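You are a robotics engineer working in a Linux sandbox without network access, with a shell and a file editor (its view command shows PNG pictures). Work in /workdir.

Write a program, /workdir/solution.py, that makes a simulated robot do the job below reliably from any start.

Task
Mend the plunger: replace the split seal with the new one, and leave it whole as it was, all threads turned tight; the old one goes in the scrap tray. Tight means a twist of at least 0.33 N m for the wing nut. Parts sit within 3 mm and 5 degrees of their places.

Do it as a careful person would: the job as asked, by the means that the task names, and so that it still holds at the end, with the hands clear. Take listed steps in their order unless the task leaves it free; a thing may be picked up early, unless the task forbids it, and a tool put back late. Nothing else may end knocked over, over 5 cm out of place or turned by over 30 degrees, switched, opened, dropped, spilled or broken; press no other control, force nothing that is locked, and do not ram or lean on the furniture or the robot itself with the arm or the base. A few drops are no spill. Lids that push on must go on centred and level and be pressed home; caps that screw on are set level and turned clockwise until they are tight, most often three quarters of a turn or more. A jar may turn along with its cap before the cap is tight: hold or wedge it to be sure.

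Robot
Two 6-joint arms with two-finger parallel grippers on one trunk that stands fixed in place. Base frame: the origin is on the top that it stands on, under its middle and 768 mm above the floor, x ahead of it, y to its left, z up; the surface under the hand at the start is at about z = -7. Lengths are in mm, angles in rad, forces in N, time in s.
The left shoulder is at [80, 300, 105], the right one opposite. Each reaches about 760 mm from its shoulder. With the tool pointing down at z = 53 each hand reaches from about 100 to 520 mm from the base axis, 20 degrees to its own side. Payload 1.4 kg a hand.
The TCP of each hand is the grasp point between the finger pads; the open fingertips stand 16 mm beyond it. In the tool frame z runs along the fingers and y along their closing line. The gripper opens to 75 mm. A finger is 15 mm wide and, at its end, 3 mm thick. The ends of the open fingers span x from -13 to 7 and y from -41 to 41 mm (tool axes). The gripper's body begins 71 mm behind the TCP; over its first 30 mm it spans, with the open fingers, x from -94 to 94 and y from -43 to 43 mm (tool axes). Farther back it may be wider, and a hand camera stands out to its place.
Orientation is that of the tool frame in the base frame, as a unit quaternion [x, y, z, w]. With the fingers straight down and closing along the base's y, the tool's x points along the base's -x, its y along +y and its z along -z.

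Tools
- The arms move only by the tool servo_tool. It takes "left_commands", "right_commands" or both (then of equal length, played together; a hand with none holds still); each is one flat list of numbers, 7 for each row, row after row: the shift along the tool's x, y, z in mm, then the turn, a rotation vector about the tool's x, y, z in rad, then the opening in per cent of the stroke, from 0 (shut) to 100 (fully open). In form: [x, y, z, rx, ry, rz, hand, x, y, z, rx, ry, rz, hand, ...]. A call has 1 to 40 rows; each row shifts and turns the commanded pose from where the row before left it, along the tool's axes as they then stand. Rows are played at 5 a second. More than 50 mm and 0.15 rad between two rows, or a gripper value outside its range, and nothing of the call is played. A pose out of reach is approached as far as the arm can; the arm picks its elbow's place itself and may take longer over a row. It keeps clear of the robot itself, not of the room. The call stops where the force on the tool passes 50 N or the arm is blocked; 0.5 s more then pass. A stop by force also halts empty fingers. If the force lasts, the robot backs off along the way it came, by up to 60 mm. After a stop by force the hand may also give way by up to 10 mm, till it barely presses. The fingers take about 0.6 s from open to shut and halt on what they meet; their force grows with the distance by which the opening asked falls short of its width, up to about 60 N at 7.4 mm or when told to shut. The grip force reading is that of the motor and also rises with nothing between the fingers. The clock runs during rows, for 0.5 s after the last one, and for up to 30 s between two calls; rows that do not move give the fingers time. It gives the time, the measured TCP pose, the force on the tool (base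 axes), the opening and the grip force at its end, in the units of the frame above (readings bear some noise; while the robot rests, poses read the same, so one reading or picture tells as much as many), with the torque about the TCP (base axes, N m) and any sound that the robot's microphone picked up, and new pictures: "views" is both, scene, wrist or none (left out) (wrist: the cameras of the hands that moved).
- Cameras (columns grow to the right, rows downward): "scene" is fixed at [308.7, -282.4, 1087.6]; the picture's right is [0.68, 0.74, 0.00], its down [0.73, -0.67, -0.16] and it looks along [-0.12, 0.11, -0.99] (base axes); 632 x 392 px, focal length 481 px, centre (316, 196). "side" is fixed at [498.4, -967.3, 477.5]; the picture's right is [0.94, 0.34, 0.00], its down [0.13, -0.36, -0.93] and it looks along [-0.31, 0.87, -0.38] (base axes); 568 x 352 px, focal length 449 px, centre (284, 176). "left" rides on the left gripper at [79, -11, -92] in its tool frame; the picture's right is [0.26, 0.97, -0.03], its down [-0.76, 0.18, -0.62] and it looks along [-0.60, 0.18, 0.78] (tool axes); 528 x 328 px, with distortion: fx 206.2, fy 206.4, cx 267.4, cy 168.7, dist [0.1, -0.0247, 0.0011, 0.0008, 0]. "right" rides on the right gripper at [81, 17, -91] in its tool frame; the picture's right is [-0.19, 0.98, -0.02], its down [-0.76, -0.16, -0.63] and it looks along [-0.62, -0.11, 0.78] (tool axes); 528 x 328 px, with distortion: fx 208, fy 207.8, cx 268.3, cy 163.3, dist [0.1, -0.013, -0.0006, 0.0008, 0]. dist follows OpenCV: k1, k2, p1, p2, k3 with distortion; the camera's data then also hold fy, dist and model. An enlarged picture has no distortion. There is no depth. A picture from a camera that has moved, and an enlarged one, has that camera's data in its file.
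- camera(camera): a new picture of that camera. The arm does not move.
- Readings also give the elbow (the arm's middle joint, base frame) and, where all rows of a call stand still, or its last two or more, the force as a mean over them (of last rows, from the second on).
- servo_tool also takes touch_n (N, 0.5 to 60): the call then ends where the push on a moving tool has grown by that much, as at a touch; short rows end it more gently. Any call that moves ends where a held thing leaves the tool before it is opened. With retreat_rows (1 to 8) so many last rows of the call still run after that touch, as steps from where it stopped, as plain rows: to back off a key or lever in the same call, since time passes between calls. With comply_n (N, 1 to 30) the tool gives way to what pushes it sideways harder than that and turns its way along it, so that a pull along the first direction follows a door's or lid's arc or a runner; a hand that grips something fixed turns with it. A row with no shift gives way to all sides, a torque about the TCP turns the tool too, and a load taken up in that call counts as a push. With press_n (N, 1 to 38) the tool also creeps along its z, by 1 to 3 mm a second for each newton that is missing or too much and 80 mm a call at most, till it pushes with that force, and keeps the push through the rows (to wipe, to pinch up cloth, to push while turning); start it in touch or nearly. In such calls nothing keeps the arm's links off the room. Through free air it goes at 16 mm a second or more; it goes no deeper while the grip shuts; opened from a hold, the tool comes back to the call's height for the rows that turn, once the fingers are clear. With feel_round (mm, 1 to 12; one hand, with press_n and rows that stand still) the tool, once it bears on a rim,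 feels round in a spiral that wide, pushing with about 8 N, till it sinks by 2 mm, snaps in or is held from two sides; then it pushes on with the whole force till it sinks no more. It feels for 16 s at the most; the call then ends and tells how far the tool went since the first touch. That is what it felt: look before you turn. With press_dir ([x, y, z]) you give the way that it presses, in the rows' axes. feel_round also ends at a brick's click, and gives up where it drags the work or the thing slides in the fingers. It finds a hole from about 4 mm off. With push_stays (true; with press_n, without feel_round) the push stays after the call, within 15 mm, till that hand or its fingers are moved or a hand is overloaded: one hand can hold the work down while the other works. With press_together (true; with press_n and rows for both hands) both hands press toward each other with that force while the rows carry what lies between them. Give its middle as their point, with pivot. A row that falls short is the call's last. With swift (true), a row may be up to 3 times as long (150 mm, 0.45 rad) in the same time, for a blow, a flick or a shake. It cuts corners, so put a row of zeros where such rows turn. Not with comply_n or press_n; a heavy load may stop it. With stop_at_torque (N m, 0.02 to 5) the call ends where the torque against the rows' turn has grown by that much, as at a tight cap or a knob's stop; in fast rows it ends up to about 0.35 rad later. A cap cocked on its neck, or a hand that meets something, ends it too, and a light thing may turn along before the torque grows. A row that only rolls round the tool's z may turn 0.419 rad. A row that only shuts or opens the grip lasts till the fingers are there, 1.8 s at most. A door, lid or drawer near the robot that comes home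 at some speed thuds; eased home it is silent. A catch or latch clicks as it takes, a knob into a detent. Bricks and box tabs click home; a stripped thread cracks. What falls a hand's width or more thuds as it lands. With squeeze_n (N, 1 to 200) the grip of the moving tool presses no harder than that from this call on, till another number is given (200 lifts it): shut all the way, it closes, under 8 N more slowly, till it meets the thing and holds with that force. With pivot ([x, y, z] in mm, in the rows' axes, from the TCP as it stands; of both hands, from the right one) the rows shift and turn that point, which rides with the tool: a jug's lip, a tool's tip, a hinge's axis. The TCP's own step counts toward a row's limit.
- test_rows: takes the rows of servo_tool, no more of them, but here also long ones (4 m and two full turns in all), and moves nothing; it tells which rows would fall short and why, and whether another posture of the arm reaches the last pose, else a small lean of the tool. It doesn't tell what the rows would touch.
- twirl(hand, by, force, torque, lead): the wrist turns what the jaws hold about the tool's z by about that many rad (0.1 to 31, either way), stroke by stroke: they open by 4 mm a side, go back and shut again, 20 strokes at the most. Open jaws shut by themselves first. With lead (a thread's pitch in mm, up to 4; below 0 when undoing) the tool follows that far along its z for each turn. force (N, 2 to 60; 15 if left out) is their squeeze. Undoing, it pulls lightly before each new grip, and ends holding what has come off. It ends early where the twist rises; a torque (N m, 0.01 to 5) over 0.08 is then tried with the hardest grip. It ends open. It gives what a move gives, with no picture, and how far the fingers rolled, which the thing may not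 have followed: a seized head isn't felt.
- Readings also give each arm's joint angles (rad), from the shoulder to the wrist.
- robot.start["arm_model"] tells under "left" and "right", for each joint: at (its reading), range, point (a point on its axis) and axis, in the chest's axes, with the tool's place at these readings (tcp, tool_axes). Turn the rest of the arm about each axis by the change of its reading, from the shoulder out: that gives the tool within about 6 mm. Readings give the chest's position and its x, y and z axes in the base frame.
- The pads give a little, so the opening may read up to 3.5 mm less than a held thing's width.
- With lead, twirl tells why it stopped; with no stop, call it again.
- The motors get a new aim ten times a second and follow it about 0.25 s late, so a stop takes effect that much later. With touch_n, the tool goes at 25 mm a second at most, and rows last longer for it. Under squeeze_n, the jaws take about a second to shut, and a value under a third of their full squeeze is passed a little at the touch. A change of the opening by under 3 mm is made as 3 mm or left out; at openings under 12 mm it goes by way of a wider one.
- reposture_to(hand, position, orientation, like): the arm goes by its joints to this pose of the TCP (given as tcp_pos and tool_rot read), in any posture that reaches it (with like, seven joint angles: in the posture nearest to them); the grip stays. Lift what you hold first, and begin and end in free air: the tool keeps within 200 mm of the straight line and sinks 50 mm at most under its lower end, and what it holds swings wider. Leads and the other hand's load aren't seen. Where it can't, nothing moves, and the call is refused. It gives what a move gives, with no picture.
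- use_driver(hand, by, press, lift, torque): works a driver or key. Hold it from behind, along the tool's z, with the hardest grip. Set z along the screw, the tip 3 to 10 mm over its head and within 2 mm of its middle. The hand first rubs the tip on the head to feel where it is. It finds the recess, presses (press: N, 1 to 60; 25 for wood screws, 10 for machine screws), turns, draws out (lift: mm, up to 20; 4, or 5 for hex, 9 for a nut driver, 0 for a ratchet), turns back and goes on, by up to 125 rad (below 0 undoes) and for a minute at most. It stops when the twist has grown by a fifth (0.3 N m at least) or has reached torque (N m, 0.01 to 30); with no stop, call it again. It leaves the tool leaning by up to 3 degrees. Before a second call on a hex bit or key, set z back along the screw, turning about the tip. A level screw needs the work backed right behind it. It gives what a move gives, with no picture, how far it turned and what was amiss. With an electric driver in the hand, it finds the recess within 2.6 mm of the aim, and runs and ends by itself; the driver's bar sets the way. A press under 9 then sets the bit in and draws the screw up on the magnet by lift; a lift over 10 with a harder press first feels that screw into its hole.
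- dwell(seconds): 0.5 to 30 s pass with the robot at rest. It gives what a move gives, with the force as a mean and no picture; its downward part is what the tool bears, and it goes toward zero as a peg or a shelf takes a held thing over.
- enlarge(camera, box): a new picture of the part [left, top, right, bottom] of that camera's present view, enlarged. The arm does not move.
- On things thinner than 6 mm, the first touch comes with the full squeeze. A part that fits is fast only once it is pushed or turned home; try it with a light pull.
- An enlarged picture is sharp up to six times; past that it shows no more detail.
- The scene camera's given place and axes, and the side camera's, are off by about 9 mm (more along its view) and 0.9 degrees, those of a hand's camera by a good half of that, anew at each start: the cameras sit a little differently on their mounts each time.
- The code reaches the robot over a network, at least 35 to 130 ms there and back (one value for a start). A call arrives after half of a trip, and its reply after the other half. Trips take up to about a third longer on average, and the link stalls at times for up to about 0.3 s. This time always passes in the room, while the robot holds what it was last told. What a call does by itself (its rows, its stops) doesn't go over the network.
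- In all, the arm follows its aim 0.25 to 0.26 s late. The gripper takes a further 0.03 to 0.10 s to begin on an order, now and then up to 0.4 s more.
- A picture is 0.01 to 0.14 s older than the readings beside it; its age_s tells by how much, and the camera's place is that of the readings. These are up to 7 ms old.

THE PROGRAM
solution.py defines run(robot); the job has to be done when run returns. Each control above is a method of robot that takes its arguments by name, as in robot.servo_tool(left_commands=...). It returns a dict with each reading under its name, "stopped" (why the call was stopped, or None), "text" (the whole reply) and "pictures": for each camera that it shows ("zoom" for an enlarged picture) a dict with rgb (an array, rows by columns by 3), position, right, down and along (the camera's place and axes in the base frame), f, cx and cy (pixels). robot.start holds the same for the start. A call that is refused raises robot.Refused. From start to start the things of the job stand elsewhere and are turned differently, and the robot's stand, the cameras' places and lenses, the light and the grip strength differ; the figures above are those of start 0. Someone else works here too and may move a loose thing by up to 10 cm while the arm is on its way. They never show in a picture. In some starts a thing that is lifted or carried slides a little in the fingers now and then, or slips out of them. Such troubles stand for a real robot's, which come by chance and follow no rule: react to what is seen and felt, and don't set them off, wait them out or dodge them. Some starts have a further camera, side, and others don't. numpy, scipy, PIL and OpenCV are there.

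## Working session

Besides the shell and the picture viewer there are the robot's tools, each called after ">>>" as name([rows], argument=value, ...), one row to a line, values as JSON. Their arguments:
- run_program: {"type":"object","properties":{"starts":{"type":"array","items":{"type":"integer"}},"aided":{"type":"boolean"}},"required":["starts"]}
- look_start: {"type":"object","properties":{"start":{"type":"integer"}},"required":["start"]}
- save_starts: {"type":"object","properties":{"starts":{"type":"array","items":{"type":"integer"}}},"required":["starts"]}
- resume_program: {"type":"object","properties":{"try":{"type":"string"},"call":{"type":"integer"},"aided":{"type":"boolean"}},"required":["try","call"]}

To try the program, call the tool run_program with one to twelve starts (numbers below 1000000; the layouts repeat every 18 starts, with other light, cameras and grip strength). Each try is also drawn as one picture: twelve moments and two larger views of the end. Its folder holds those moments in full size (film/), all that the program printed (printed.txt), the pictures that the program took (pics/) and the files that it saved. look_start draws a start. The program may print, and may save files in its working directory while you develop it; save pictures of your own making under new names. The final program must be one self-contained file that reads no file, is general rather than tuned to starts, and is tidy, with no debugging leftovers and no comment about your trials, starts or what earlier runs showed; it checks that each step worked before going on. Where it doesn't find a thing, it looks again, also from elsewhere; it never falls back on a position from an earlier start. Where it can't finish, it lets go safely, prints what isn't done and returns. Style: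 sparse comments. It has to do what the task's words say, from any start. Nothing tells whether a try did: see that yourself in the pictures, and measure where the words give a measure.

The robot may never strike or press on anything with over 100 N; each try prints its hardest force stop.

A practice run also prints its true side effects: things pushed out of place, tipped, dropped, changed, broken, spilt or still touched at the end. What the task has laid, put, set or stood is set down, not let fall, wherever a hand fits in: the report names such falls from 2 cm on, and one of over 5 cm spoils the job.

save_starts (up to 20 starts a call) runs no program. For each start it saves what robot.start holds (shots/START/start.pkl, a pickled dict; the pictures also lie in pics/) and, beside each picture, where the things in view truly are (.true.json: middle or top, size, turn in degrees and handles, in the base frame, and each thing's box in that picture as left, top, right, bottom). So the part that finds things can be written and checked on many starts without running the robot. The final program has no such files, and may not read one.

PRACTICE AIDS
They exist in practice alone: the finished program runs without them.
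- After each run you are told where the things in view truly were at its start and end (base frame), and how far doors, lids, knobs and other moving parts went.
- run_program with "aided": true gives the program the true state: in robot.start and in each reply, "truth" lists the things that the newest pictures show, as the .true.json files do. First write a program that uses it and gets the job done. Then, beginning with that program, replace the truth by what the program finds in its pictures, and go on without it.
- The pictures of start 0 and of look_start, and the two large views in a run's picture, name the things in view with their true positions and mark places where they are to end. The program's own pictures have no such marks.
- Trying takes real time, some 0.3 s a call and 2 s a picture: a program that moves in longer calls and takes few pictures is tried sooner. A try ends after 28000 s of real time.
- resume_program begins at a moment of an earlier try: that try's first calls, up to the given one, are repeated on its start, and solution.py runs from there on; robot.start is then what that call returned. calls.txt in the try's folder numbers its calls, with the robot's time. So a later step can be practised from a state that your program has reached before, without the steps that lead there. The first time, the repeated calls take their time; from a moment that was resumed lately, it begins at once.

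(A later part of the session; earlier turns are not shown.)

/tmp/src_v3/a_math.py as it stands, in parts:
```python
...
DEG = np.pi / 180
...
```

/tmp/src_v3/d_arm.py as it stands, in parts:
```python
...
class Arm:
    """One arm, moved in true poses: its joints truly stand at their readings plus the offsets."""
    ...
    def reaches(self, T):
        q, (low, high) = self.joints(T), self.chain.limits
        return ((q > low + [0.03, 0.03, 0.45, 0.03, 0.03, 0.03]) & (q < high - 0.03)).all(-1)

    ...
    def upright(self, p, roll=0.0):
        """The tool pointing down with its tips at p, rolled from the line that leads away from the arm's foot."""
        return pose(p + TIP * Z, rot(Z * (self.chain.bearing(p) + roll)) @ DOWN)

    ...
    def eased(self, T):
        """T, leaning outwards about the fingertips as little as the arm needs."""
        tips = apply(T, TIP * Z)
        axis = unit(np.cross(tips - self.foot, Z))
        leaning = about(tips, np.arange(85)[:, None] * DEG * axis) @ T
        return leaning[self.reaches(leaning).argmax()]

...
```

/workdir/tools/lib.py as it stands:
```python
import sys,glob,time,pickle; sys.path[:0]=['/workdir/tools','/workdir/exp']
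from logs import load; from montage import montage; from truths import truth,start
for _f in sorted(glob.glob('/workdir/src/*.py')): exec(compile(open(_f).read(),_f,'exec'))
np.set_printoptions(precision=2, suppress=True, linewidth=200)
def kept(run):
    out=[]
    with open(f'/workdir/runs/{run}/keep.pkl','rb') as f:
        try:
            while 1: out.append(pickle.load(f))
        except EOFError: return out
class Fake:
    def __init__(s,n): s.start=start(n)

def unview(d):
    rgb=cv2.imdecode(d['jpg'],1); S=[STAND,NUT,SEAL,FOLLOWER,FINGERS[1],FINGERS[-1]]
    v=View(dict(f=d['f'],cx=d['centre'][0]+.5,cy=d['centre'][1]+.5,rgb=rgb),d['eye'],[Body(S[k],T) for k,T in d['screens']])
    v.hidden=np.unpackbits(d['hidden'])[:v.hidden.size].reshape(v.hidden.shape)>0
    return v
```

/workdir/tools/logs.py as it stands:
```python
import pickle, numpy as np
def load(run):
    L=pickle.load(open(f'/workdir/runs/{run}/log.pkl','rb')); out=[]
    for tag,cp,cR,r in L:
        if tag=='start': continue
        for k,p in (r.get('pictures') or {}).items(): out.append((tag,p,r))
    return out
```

```bash
cd /workdir && grep -B14 -A16 "TROUBLE" runs/023_start47/log.txt | cut -c1-200; grep "nut entered" runs/023_*/log.txt; grep -E "^(travel|choose|leaflet|STEP)" runs/023_start47/log.txt | head -70 | paste - - | cut -c1-200
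```

```text
   #287 t=432 settle<pick_up n=1 p=[326.5 243.9   8.7] roll=-0 err=[-0.7 0.3 0.0 | -0.1 0.3 0.1] F=[-0.2  0.7 -0.4] T=[-0.02  0.01 -0.01] w=35.0 g=0.0   
   #288 t=432 settle<pick_up n=1 p=[327.8 243.4   8.2] roll=-0 err=[0.6 -0.2 -0.4 | 0.0 -0.3 -0.0] F=[ 1.5 -1.2  0.6] T=[-0.01  0.04  0.  ] w=35.0 g=0.1   
   #289 t=434 jaws<close_on n=2 p=[327.9 243.5   8.3] roll=-0 err=[0.7 -0.1 -0.3 | 0.0 -0.3 0.1] F=[-0.3  0.2  0.8] T=[ 0.01  0.   -0.01] w=15.7 g=34.4 {'squeeze_n': 40.0}  
   #290 t=436 rise<pick_up n=5 p=[327.2 242.9  30.7] roll=-0 err=[0.0 -0.8 -3.0 | -0.0 0.2 -0.0] F=[-1.2  0.4 -2.3] T=[-0.02 -0.01 -0.02] w=15.7 g=34.4   
held wing nut [-1.5 0.2 0.6 | -0.5 -0.8 0.8] tilt 1 0.96 TRUE [334.0, 239.0, 29.0] t0
choose [360.09 111.41 108.55] 105 1 15
travel [360.09 111.41 115.55] 487 29
   #294 t=443 travel<centre_over_stud n=29 p=[360.6 111.7 113. ] roll=105 err=[0.5 0.2 -2.6 | 0.3 0.0 0.1] F=[ 0.9 -0.2 -0.5] T=[-0.02  0.02 -0.01] w=15.7 g=34.0   
inspect wing nut in the hand [-0.2 -1.9 0.2 | 0.3 0.1 -0.1] 0.78 0.86 off seat [0.5 2.0 18.1 | -0.1 0.5 -108.6] tilt 0 TRUE [364.0, 108.0, 112.0] t1
   #296 t=444 settle<centre_over_stud n=1 p=[360.6 110.3 108.4] roll=105 err=[0.4 0.5 -0.0 | 0.3 -0.1 -0.1] F=[ 0.9 -0.9  0.4] T=[-0.03  0.03 -0.02] w=15.7 g=34.6   
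   #297 t=445 settle<centre_over_stud n=1 p=[359.8 109.3 108.6] roll=105 err=[-0.4 -0.5 0.2 | 0.3 -0.1 -0.1] F=[ 1.9  0.1 -0.2] T=[-0.01  0.06 -0.04] w=15.7 g=34.0   
   #298 t=446 settle<centre_over_stud n=1 p=[360.2 109.8 108.5] roll=105 err=[-0.0 0.0 0.2 | -0.0 0.1 0.1] F=[-0.4  1.   0. ] T=[ 0.03 -0.01  0.  ] w=15.7 g=34.1   
   #299 t=448 rise<start_thread n=6 p=[360.4 109.2 105.1] roll=105 err=[0.0 -0.5 7.8 | -0.2 -0.4 0.1] F=[1.9 0.6 3.5] T=[0.04 0.05 0.03] w=15.7 g=34.4   
nut entered 0.25045946761582627 7.709063216049444
TROUBLE the wing nut does not go onto the stud
   #300 t=449 recover<attempt n=2 p=[359.4 109.4 105.2] roll=105 err=[-1.1 0.1 0.1 | 0.1 0.2 0.0] F=[-1.8  0.9 -1.1] T=[ 0.01  0.02 -0.01] w=15.7 g=34.1   
   #301 t=450 jaws<recover n=2 p=[359.4 109.4 105.2] roll=105 err=[-1.1 0.1 0.1 | 0.1 0.2 0.0] F=[-1.   0.6 -0.1] T=[ 0.02  0.04 -0.01] w=15.7 g=34.9   
   #302 t=452 rise<recover n=8 p=[360.2 109.3 136.8] roll=105 err=[-0.3 -0.0 0.1 | 0.1 0.1 0.0] F=[-1.8 -0.4 -1. ] T=[0.   0.03 0.  ] w=15.7 g=34.5   
held wing nut [0.0 0.1 0.0 | 0.2 0.3 0.1] tilt 1 0.95 TRUE [362.0, 105.0, 136.0] t1
choose [360.15 111.67 108.09] 105 1 15
travel [360.15 111.67 115.09] 287 2
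   #306 t=453 travel<centre_over_stud n=2 p=[360.2 110.7 114. ] roll=105 err=[-0.0 -1.0 -1.1 | -0.0 0.1 0.2] F=[ 3.  -1.4  1.9] T=[0.04 0.02 0.02] w=15.7 g=34.6   
inspect wing nut in the hand [0.6 -0.9 0.4 | 0.2 0.1 0.1] 0.79 0.89 off seat [-0.8 -0.1 19.0 | -1.1 0.2 -108.9] tilt 1 TRUE [362.0, 106.0, 112.0] t1
   #308 t=455 settle<centre_over_stud n=1 p=[360.7 110.2 109. ] roll=105 err=[-0.2 -0.5 0.5 | -0.0 0.3 -0.1] F=[ 0.7 -0.9  1. ] T=[-0.03  0.09 -0.02] w=15.7 g=35.0   
   #309 t=455 settle<centre_over_stud n=1 p=[360.9 110.5 108.8] roll=105 err=[0.0 -0.1 0.3 | -0.1 0.1 -0.1] F=[ 1.1 -0.6 -0.2] T=[-0.01  0.01  0.  ] w=15.7 g=33.8   
   #310 t=457 rise<start_thread n=6 p=[359.9 110.9 101.4] roll=105 err=[-1.1 0.2 3.9 | -0.2 -0.0 -0.1] F=[ 1.5 -0.7  3.1] T=[ 0.16  0.17 -0.04] w=15.7 g=34.2   
nut entered 4.093277499138168 3.9212365583519784
   #311 t=464 start_thread<screw_on n=29 p=[358.3 106.5 100.7] roll=-88 err=[1.4 0.4 3.4 | -0.3 -0.5 0.8] F=[-2.  -0.4  0.8] T=[ 0.06 -0.08  0.1 ] w=15.7 g=34.7 {'stop_at_torque': 0.3}  
   #312 t=464 rise<start_thread n=1 p=[357.9 106.4 100.9] roll=-88 err=[1.0 0.2 1.3 | -0.4 -0.4 0.8] F=[-0.7 -0.1 -0.6] T=[-0.02 -0.11  0.04] w=15.7 g=34.8   
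   #313 t=465 jaws<let_go n=2 p=[358.3 106.2 100.9] roll=-88 err=[1.4 -0.0 1.3 | -0.5 -0.4 0.7] F=[-0.2 -0.1  0.2] T=[-0.01  0.02  0.06] w=50.8 g=0.0   
   #314 t=471 twist<grip_nut n=25 p=[359.5 108.7 102.1] roll=91 err=[-0.0 -0.3 0.5 | 0.1 -0.2 0.0] F=[ 3.1 -1.8  2.1] T=[ 0.02  0.02 -0.06] w=50.8 g=0.2   
runs/023_start1/log.txt:nut entered 3.60875451921288 4.4084069342573144
runs/023_start13/log.txt:nut entered 3.168134164153372 4.8194878464242095
runs/023_start14/log.txt:nut entered 1.8188183406681304 6.18112603203555
runs/023_start16/log.txt:nut entered 4.2208024833951185 3.8160400201061293
runs/023_start17/log.txt:nut entered 5.572547813056985 2.420135847651082
runs/023_start2/log.txt:nut entered 0.8083641918535562 7.164155167025072
runs/023_start4/log.txt:nut entered 1.4854913436740276 6.555948681887216
runs/023_start47/log.txt:nut entered 0.25045946761582627 7.709063216049444
runs/023_start47/log.txt:nut entered 4.093277499138168 3.9212365583519784
runs/023_start6/log.txt:nut entered 5.20625653186903 2.858232347851029
runs/023_start7/log.txt:nut entered 5.224334729036485 2.798258990395439
runs/023_start8/log.txt:nut entered 4.965868842398876 3.0823582303412707
runs/023_start9/log.txt:nut entered 2.0292724554359722 5.998506798059651
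leaflet 0.7480675349196617 [436.36 -78.49   2.59 379.91   0.38 222.87]	STEP find the plunger and the scrap tray
choose [332.61 399.19 177.  ] 0 236 38	travel [331.82 398.9  176.98] 60 10
leaflet 0.7521477559882854 [435.71 -80.52   2.59 378.73   0.38 219.41]	STEP measure the plunger
choose [327.6  142.27 177.  ] 0 100 15	travel [326.64 142.84 176.96] 78 13
choose [354.09 110.09 125.49] 75 0 15	travel [354.09 110.09 125.49] 78 13
choose [356.92 110.82 123.8 ] -75 0 15	travel [356.92 110.82 123.8 ] 150 25
choose [358.76 109.42 123.16] 0 0 15	travel [358.76 109.42 123.16] 78 13
STEP find the new seal	STEP take the wing nut off
choose [359.46 109.03 122.08] 0 0 15	travel [359.46 109.03 122.08] 12 2
choose [325.46 243.68  11.72] 0 367 60	travel [325.46 243.68  36.72] 179 24
STEP take the follower off	choose [359.46 109.03 112.92] 0 0 15
travel [359.46 109.03 112.92] 165 15	choose [202.41 118.15  22.  ] 0 446 60
travel [202.41 118.15  47.  ] 173 21	STEP put the split seal in the scrap tray
choose [359.46 109.03 112.92] 0 0 15	travel [359.46 109.03 112.92] 174 12
choose [590.54 215.57  15.51] 105 388 15	travel [588.91 215.83  85.29] 214 27
choose [597.18 216.57  15.51] 105 468 15	travel [595.82 216.78  63.34] 18 3
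STEP fit the new seal	choose [314.23  15.96  11.01] -101 3891 133
travel [308.93  12.8   43.71] 124920 55	choose [313.    17.2   10.28] -94 5045 132
choose [406.26 300.65  11.09] 0 527 60	travel [406.26 300.65  36.09] 679 34
choose [419.75 300.44  10.16] -2 310 131	travel [419.74 300.49  41.32] 97 2
choose [420.28 301.17   9.89] 3 337 130	choose [360.99 108.31 116.28] 0 0 15
travel [360.99 108.31 123.28] 253 19	choose [359.46 109.03 112.92] 0 1 15
travel [359.46 109.03 112.92] 12 2	STEP put the follower back
choose [202.55 117.89  22.53] -10 72 121	travel [202.46 117.86  52.04] 144 14
choose [202.71 117.8   23.05] -5 94 128	choose [360.39 108.72 124.16] 0 0 15
travel [360.39 108.72 131.16] 289 21	choose [359.46 109.03 112.92] 0 0 15
travel [359.46 109.03 112.92] 12 2	STEP screw the wing nut tight
choose [327.04 242.97   9.27] 0 324 6	travel [327.04 242.97  44.37] 112 15
choose [327.28 243.59   8.65] 0 364 6	choose [360.09 111.41 108.55] 105 1 15
travel [360.09 111.41 115.55] 487 29	choose [360.15 111.67 108.09] 105 1 15
travel [360.15 111.67 115.09] 287 2	choose [359.46 109.03 122.11] 0 0 15
travel [359.46 109.03 122.11] 84 14	STEP withdraw the hand
choose [160.1  126.79 174.64] 0 207 38	travel [160.1  126.79 174.64] 107 14
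```

```bash
cd /workdir && ls runs/023_start47 | head -80 | tr '\n' ' '; ls runs/023_start47/film; sed -n '/STEP fit the new seal/,/STEP put the f/p' runs/023_start47/log.txt | cut -c1-190 | head -40
```

```text
bare.png calls.txt film film.png keep.pkl log.txt pics printed.txt solution.py v001_1_scene.jpg v002_2_tray.jpg v003_3_plunger.jpg v004_4_seal.jpg v005_8_scene.jpg v006_12_fingers.jpg v007_13_study.jpg v008_18_study.jpg v009_23_study.jpg v010_28_study.jpg v011_33_inspect.jpg v012_35_inspect.jpg v013_43_inspect.jpg v014_50_inspect.jpg v015_57_inspect.jpg v016_64_inspect.jpg v017_73_inspect.jpg v018_83_inspect.jpg v019_92_inspect.jpg v020_101_inspect.jpg v021_109_inspect.jpg v022_117_held.jpg v023_129_sight.jpg v024_133_inspect.jpg v025_146_held.jpg v026_147_clings.jpg v027_159_sight.jpg v028_163_inspect.jpg v029_169_held.jpg v030_173_tray.jpg v031_185_sight.jpg v032_190_sight.jpg v033_202_held.jpg v034_214_sight.jpg v035_218_sight.jpg v036_230_held.jpg v037_234_inspect.jpg v038_249_inspect.jpg v039_253_sight.jpg v040_260_held.jpg v041_264_inspect.jpg v042_277_inspect.jpg v043_281_sight.jpg v044_291_held.jpg v045_295_inspect.jpg v046_303_held.jpg v047_307_inspect.jpg v048_315_inspect.jpg v049_321_inspect.jpg v050_327_inspect.jpg v051_333_inspect.jpg v052_339_inspect.jpg v053_345_inspect.jpg v054_351_inspect.jpg v055_357_inspect.jpg v056_364_inspect.jpg v057_371_inspect.jpg v058_398_inspect.jpg 00_0s.png
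01_26s.png
02_58s.png
03_93s.png
04_130s.png
05_169s.png
06_216s.png
07_273s.png
08_343s.png
09_452s.png
10_567s.png
11_671s.png
STEP fit the new seal
choose [314.23  15.96  11.01] -101 3891 133
travel [308.93  12.8   43.71] 124920 55
   #188 t=320 travel<pick_up n=55 p=[245.1 168.5  43.7] roll=-50 err=[0.7 1.8 -0.7 | 0.0 -0.0 0.2] F=[ 3.3 -1.4  1.1] T=[-0.05  0.03 -0.04] w=64.0 g=0.1   
   #189 t=324 travel<pick_up n=55 p=[302.8  19.   44.1] roll=-102 err=[-6.2 6.1 0.1 | 1.1 0.9 -0.7] F=[-2.1  2.4  0.8] T=[-0.12  0.06 -0.15] w=64.0 g=0.1   
recognise HandCamera new seal [308.14  13.39  -0.07] tilt 0 0.93 0.93 TRUE [310.0, 11.0, 5.0] t0
choose [313.    17.2   10.28] -94 5045 132
   #192 t=326 pick_up<take n=6 p=[317.2  16.   31.3] roll=-94 err=[4.2 -1.2 0.3 | -0.2 -0.5 0.3] F=[-1.9  0.1  0.6] T=[ 0.05 -0.05  0.02] w=64.0 g=0.1   
   #193 t=327 settle<pick_up n=3 p=[317.2  15.3  11.2] roll=-94 err=[4.1 -1.9 1.0 | -0.2 -0.6 0.3] F=[ 2.6 -1.6 -0.3] T=[ 0.04  0.   -0.01] w=64.0 g=0.1   
   #194 t=328 settle<pick_up n=1 p=[314.3  16.2   8. ] roll=-93 err=[1.2 -1.1 -2.2 | 0.0 -0.2 0.2] F=[-1.   1.5  2.8] T=[-0.02 -0.13  0.02] w=64.0 g=0.0   
   #195 t=329 settle<pick_up n=1 p=[314.8  17.5   8.6] roll=-93 err=[1.9 0.2 -1.6 | -0.1 -0.2 0.4] F=[ 1.7 -2.5 -0.4] T=[ 0.   -0.01  0.1 ] w=64.0 g=0.1   
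   #196 t=330 settle<pick_up n=1 p=[311.8  18.5  10.5] roll=-94 err=[-1.2 1.2 0.1 | 0.3 0.2 -0.2] F=[-0.6 -0.4  0.6] T=[-0.03 -0.04 -0.01] w=64.0 g=0.1   
   #197 t=330 settle<pick_up n=1 p=[311.8  18.5  10.6] roll=-94 err=[-1.2 1.3 0.3 | 0.3 0.2 -0.1] F=[-1.1 -0.3 -0.5] T=[ 0.   -0.01 -0.01] w=64.0 g=0.1   
   #198 t=331 settle<pick_up n=1 p=[313.6  16.1   9.8] roll=-94 err=[0.6 -1.1 -0.5 | -0.3 -0.3 -0.1] F=[ 1.3 -0.6  0.1] T=[-0.02  0.   -0.03] w=64.0 g=0.1   
   #199 t=332 settle<pick_up n=1 p=[312.9  16.8  10.8] roll=-94 err=[-0.1 -0.4 0.5 | 0.0 -0.0 -0.1] F=[-0.6  0.8  0.7] T=[ 0.01 -0.03  0.01] w=64.0 g=0.0   
   #200 t=333 jaws<close_on n=2 p=[312.6  16.8  10. ] roll=-93 err=[-0.4 -0.5 -0.3 | -0.0 0.1 0.0] F=[-2.3  1.5  0.5] T=[-0.03 -0.04  0.04] w=46.9 g=38.8 {'squeeze_n': 40.0}  
   #201 t=335 rise<pick_up n=5 p=[312.9  16.7  31.9] roll=-93 err=[-0.2 -0.6 -3.5 | 0.2 0.4 0.1] F=[ 0.3  0.1 -0.4] T=[-0.01  0.01  0.  ] w=46.9 g=38.3   
held new seal [1.3 1.6 -0.3 | 0.4 -0.7 -0.0] tilt 37 0.81 TRUE [311.0, 8.0, 27.0] t0
choose [406.26 300.65  11.09] 0 527 60
park lean 59.99999999999999 room [83.68 84.61 85.95 79.23 73.7  81.   70.39 70.29 68.64 66.99 64.73 68.1 ]
travel [406.26 300.65  36.09] 679 34
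   #205 t=343 travel<park n=34 p=[406.3 299.4  39.4] roll=-0 err=[-0.0 -1.3 3.4 | -0.5 -0.1 -0.4] F=[-0.6 -0.5  0.3] T=[-0.02  0.03 -0.03] w=46.9 g=38.6   
   #206 t=344 lower<release n=4 p=[405.4 300.2  16.7] roll=-0 err=[-0.9 -0.5 -1.4 | 0.1 -0.1 -0.1] F=[-0.1  0.5  0.7] T=[-0.04  0.02  0.  ] w=46.9 g=38.7   
   #207 t=345 settle<lower n=1 p=[405.4 300.2  16.7] roll=-0 err=[-0.9 -0.5 -1.4 | 0.1 -0.1 -0.1] F=[-0.1 -0.3  0.9] T=[ 0.   -0.03 -0.02] w=46.9 g=39.0   
   #208 t=347 lower<release n=5 p=[410.3 300.9  12.6] roll=-0 err=[3.8 0.2 4.8 | -0.0 -1.1 0.1] F=[-0.5  0.   2.2] T=[-0.02  0.05  0.  ] w=46.9 g=38.6   
   #209 t=348 lower<release n=2 p=[413.6 300.8  12. ] roll=-0 err=[7.1 0.1 8.3 | 0.1 -2.0 -0.0] F=[-0.9  0.1  4.7] T=[0.04 0.11 0.01] w=46.9 g=38.7   
   #210 t=349 rise<lower n=2 p=[410.  300.6  12.7] roll=-0 err=[3.8 -0.1 -0.1 | -0.0 -0.9 0.0] F=[-0.3 -0.3 -1. ] T=[ 0.02 -0.08 -0.01] w=46.9 g=39.0   
   #211 t=350 jaws<release n=2 p=[408.7 300.9  11.9] roll=-0 err=[2.6 0.2 -1.0 | 0.0 -0.6 0.0] F=[-0.4 -1.   0.1] T=[ 0.   -0.04  0.03] w=59.1 g=0.1   
   #212 t=352 rise<release n=6 p=[404.4 301.2  41.6] roll=-0 err=[-1.6 0.4 -4.2 | 0.0 0.5 0.0] F=[ 0.1 -0.5 -1.1] T=[ 0.   -0.03 -0.03] w=59.1 g=0.0   
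   #213 t=353 release<park n=6 p=[412.6 299.9  44.1] roll=0 err=[-1.3 -0.1 -1.7 | -0.1 0.0 0.1] F=[-5.5  0.5 -1.2] T=[-0.05 -0.02  0.04] w=59.1 g=0.0   
recognise HandCamera new seal [419.74 300.49  -1.86] tilt 0 0.93 0.93 TRUE [429.0, 294.0, 5.0] t0
choose [419.75 300.44  10.16] -2 310 131
travel [419.74 300.49  41.32] 97 2
   #217 t=355 travel<pick_up n=2 p=[417.9 302.   40.1] roll=-2 err=[-1.8 1.5 -1.3 | -0.0 0.3 0.5] F=[ 0.   0.1 -0.1] T=[0.01 0.   0.03] w=64.0 g=0.1   
recognise HandCamera new seal [420.27 301.25  -2.13] tilt 0 0.92 0.92 TRUE [429.0, 294.0, 5.0] t0
choose [420.28 301.17   9.89] 3 337 130
   #220 t=357 pick_up<take n=2 p=[420.4 299.3  28.8] roll=4 err=[0.1 -1.9 -0.3 | -0.3 0.1 -0.1] F=[-1.5 -0.1 -0.6] T=[ 0.    0.   -0.07] w=64.0 g=0.2   
   #221 t=358 settle<pick_up n=2 p=[420.5 299.4  10.9] roll=4 err=[0.1 -1.8 1.0 | -0.3 -0.1 -0.1] F=[ 1.4 -0.1  1.5] T=[-0.06  0.04 -0.01] w=64.0 g=0.0   
   #222 t=359 settle<pick_up n=1 p=[420.2 300.2  10.6] roll=4 err=[-0.2 -1.0 0.8 | -0.3 -0.1 0.1] F=[ 0.4 -0.3 -0.6] T=[-0.04 -0.02  0.02] w=64.0 g=0.0   
   #223 t=359 settle<pick_up n=1 p=[420.5 300.6   8.3] roll=3 err=[0.3 -0.6 -1.5 | 0.1 -0.1 -0.2] F=[-3.4  0.7 -0.3] T=[-0.03  0.03  0.01] w=64.0 g=0.1   
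```

View /workdir/runs/023_start47/film.png

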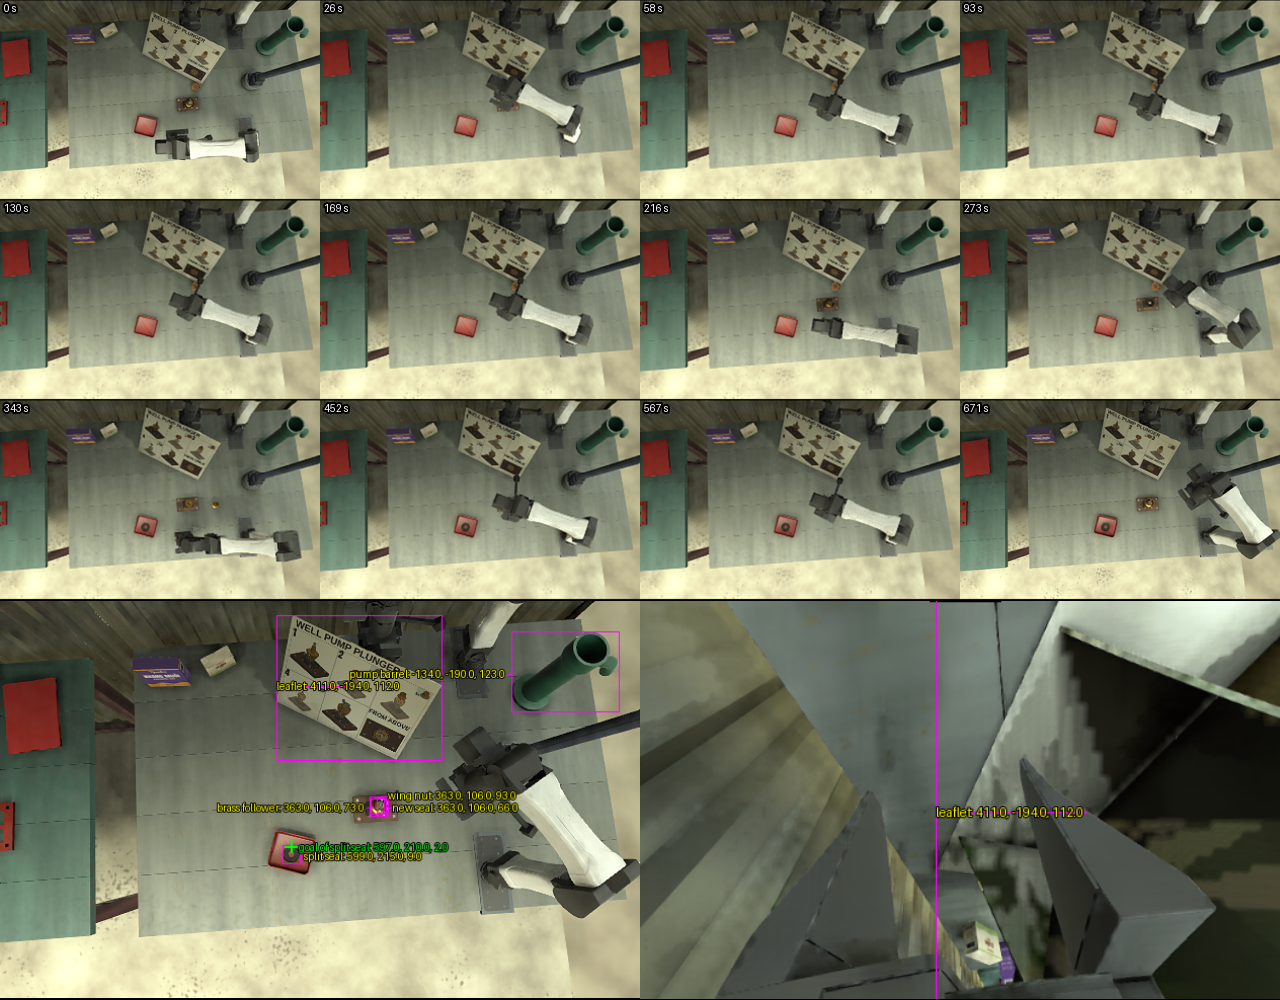

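```bash
cd /workdir && cat > /tmp/t.py <<'EOF'
exec(open('/workdir/tools/lib.py').read())
for side in ('right','left'):
  a=Arm(Fake(0),side); print(a.chain.limits/DEG)
  for r in (130,200,270,340):
    p=a.foot+[r,0,95]
    ok=[x for x in range(-140,141) if a.reaches(a.upright(p,x*DEG))]
    ok2=[x for x in range(-140,141) if a.reaches(a.eased(a.upright(p,x*DEG)))]
    print(side,r,ok[0],ok[-1],len(ok),ok2[0],ok2[-1])
EOF
python3 /tmp/t.py; grep -h learnt runs/023_*/log.txt | awk 'NR%4==0' | cut -c1-60; for d in runs/023_*; do echo $d $(grep -B1 -A0 "twist<tighten" $d/log.txt | sed -E 's/.*roll=(-?[0-9]+).*T=\[ *[^ ]+ +[^ ]+ +([^] ]+) *\].*/\1:\2/' | tr '\n' ' '); done
```

```text
[[-148.  -88.    2.  -88.    2. -118.]
 [ 173.  118.  175.   88.  178.  118.]]
right 130 -133 133 267 -140 140
right 200 -127 127 255 -140 140
right 270 -124 124 249 -127 127
right 340 -122 122 245 -124 124
[[-173.  -88.    2.  -88. -178. -118.]
 [ 148.  118.  175.   88.   -2.  118.]]
left 130 -133 133 267 -140 140
left 200 -127 127 255 -140 140
left 270 -124 124 249 -127 127
left 340 -122 122 245 -124 124
learnt [-0.16 -0.5  -0.   -0.18 -1.46  1.03] [ 330.45 -201.3
learnt [ 0.01 -0.43  0.43 -0.17  0.36  2.39] [235.33 167.35 
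learnt [ 0.04  0.48 -0.37 -0.82  0.61  2.15] [226.39 -65.27 
learnt [ 0.33  0.49  0.82  1.54  0.04 -0.77] [254.46 -29.15 
learnt [-0.06  0.2   0.53  0.36 -0.2  -0.49] [ 403.41 -256.8
learnt [ 0.16  0.66  0.46  1.13  1.17 -4.37] [207.41 -73.66 
learnt [-0.13 -0.48 -0.12 -0.1  -0.08  1.28] [ 208.56 -195.8
learnt [ 0.12  1.05  0.58  0.98 -2.24 -1.19] [359.46 109.03 
learnt [-0.4   0.51  0.73  0.94 -2.52  2.94] [233.9  -36.13 
learnt [ 0.09 -0.54 -0.74 -2.16 -0.98  0.91] [ 213.45 -234.9
learnt [-0.13 -0.34 -0.16  1.42  0.26 -0.48] [189.17 237.87 
learnt [-0.15  0.02  0.23 -0.84 -1.21 -0.53] [258.92 -81.63 
runs/023_start1 -32:-0.01 -33:0.29 -34:0.38 -35:0.39 -36:0.51 -37:0.42 -38:0.45 -39:0.72 -39:0.09
runs/023_start13 -68:-0.03 -69:0.13 -70:0.32 -71:0.32 -71:0.45 -73:0.47 -74:0.41 -75:0.47 -76:0.49 -77:0.51 -78:0.48 -80:0.51 -81:0.44 -82:0.53 -83:0.44 -85:0.48 -86:0.45 -88:0.42 -90:0.3 -92:0.35 -93:0.38 -95:0.4 -96:0.33 -97:0.23 -99:0.39 -99:0.01 -- 101:-0.05 101:0.26 100:0.4 100:0.41 99:0.51 98:0.48 97:0.59 96:0.67 96:0.04
runs/023_start14 6:-0.02 6:0.23 4:0.31 3:0.33 2:0.32 1:0.37 -0:0.43 -1:0.45 -2:0.42 -3:0.42 -4:0.41 -6:0.42 -7:0.38 -9:0.39 -10:0.41 -11:0.33 -12:0.33 -14:0.37 -15:0.28 -18:0.27 -20:0.24 -21:0.54 -22:0.51 -23:0.53 -24:0.55 -25:0.53 -27:0.59 -28:0.62 -28:0.64 -29:0.69 -29:0.12
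runs/023_start16 -40:0. -40:0.28 -42:0.34 -43:0.34 -44:0.5 -45:0.38 -46:0.57 -47:0.46 -48:0.55 -49:0.57 -51:0.45 -52:0.42 -54:0.39 -55:0.5 -56:0.36 -58:0.44 -59:0.32 -60:0.4 -61:0.29 -64:0.23 -67:0.46 -67:0.53 -68:0.5 -69:0.55 -70:0.55 -71:0.66 -71:0.02
runs/023_start17 -75:0.05 -76:0.22 -77:0.39 -78:0.34 -79:0.28 -82:0.48 -83:0.42 -84:0.43 -85:0.44 -87:0.41 -88:0.43 -89:0.5 -91:0.35 -92:0.47 -93:0.36 -95:0.35 -96:0.3 -99:0.29 -101:0.35 -100:0.18 -- 98:-0.02 98:0.22 96:0.39 95:0.44 94:0.48 93:0.5 92:0.37 91:0.43 89:0.43 88:0.4 87:0.42 85:0.32 82:0.34 81:0.29 79:0.31 77:0.59 77:0.59 76:0.6 75:0.66 74:0.63 73:0.71 73:0.05
runs/023_start2 -5:0.01 -5:0.2 -6:0.52 -7:0.48 -8:0.58 -9:0.54 -10:0.62 -11:0.6 -13:0.55 -14:0.57 -15:0.52 -16:0.59 -17:0.54 -19:0.51 -20:0.47 -22:0.44 -23:0.41 -25:0.38 -26:0.46 -27:0.38 -29:0.36 -30:0.35 -31:0.44 -31:0.63 -32:0.63 -32:0.64 -33:0.74 -33:0.09
runs/023_start4 -82:-0.01 -82:0.24 -84:0.39 -85:0.31 -87:0.5 -88:0.4 -89:0.51 -90:0.47 -91:0.66 -91:0.01
runs/023_start47 -63:-0.05 -63:0.33 -64:0.32 -65:0.36 -66:0.45 -67:0.35 -68:0.33 -69:0.47 -70:0.46 -72:0.48 -72:0.52 -73:0.59 -74:0.59 -75:0.56 -77:0.56 -78:0.74 -77:0.04
runs/023_start6 -43:-0.04 -43:0.3 -45:0.37 -46:0.57 -47:0.44 -48:0.48 -49:0.51 -49:0.67 -49:0.05
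runs/023_start7 16:0.03 15:0.36 15:0.28 12:0.32 11:0.38 10:0.33 9:0.44 8:0.41 7:0.47 6:0.42 5:0.43 4:0.45 2:0.44 1:0.41 0:0.42 -1:0.35 -3:0.45 -4:0.36 -5:0.4 -6:0.37 -7:0.31 -9:0.35 -10:0.34 -11:0.28 -13:0.46 -14:0.5 -15:0.59 -15:0.55 -16:0.53 -18:0.67 -17:0.14
runs/023_start8 -38:0.03 -38:0.16 -40:0.37 -41:0.29 -43:0.36 -44:0.38 -45:0.58 -46:0.61 -47:0.45 -48:0.51 -49:0.56 -50:0.59 -51:0.51 -52:0.6 -53:0.6 -54:0.82 -54:0.05
runs/023_start9 -40:0. -40:0.2 -42:0.33 -42:0.4 -44:0.42 -45:0.4 -46:0.41 -47:0.46 -48:0.5 -49:0.43 -50:0.44 -52:0.56 -53:0.45 -55:0.39 -56:0.53 -57:0.38 -58:0.33 -60:0.42 -61:0.35 -63:0.29 -65:0.38 -66:0.26 -68:0.48 -69:0.57 -69:0.76 -69:0.06
```

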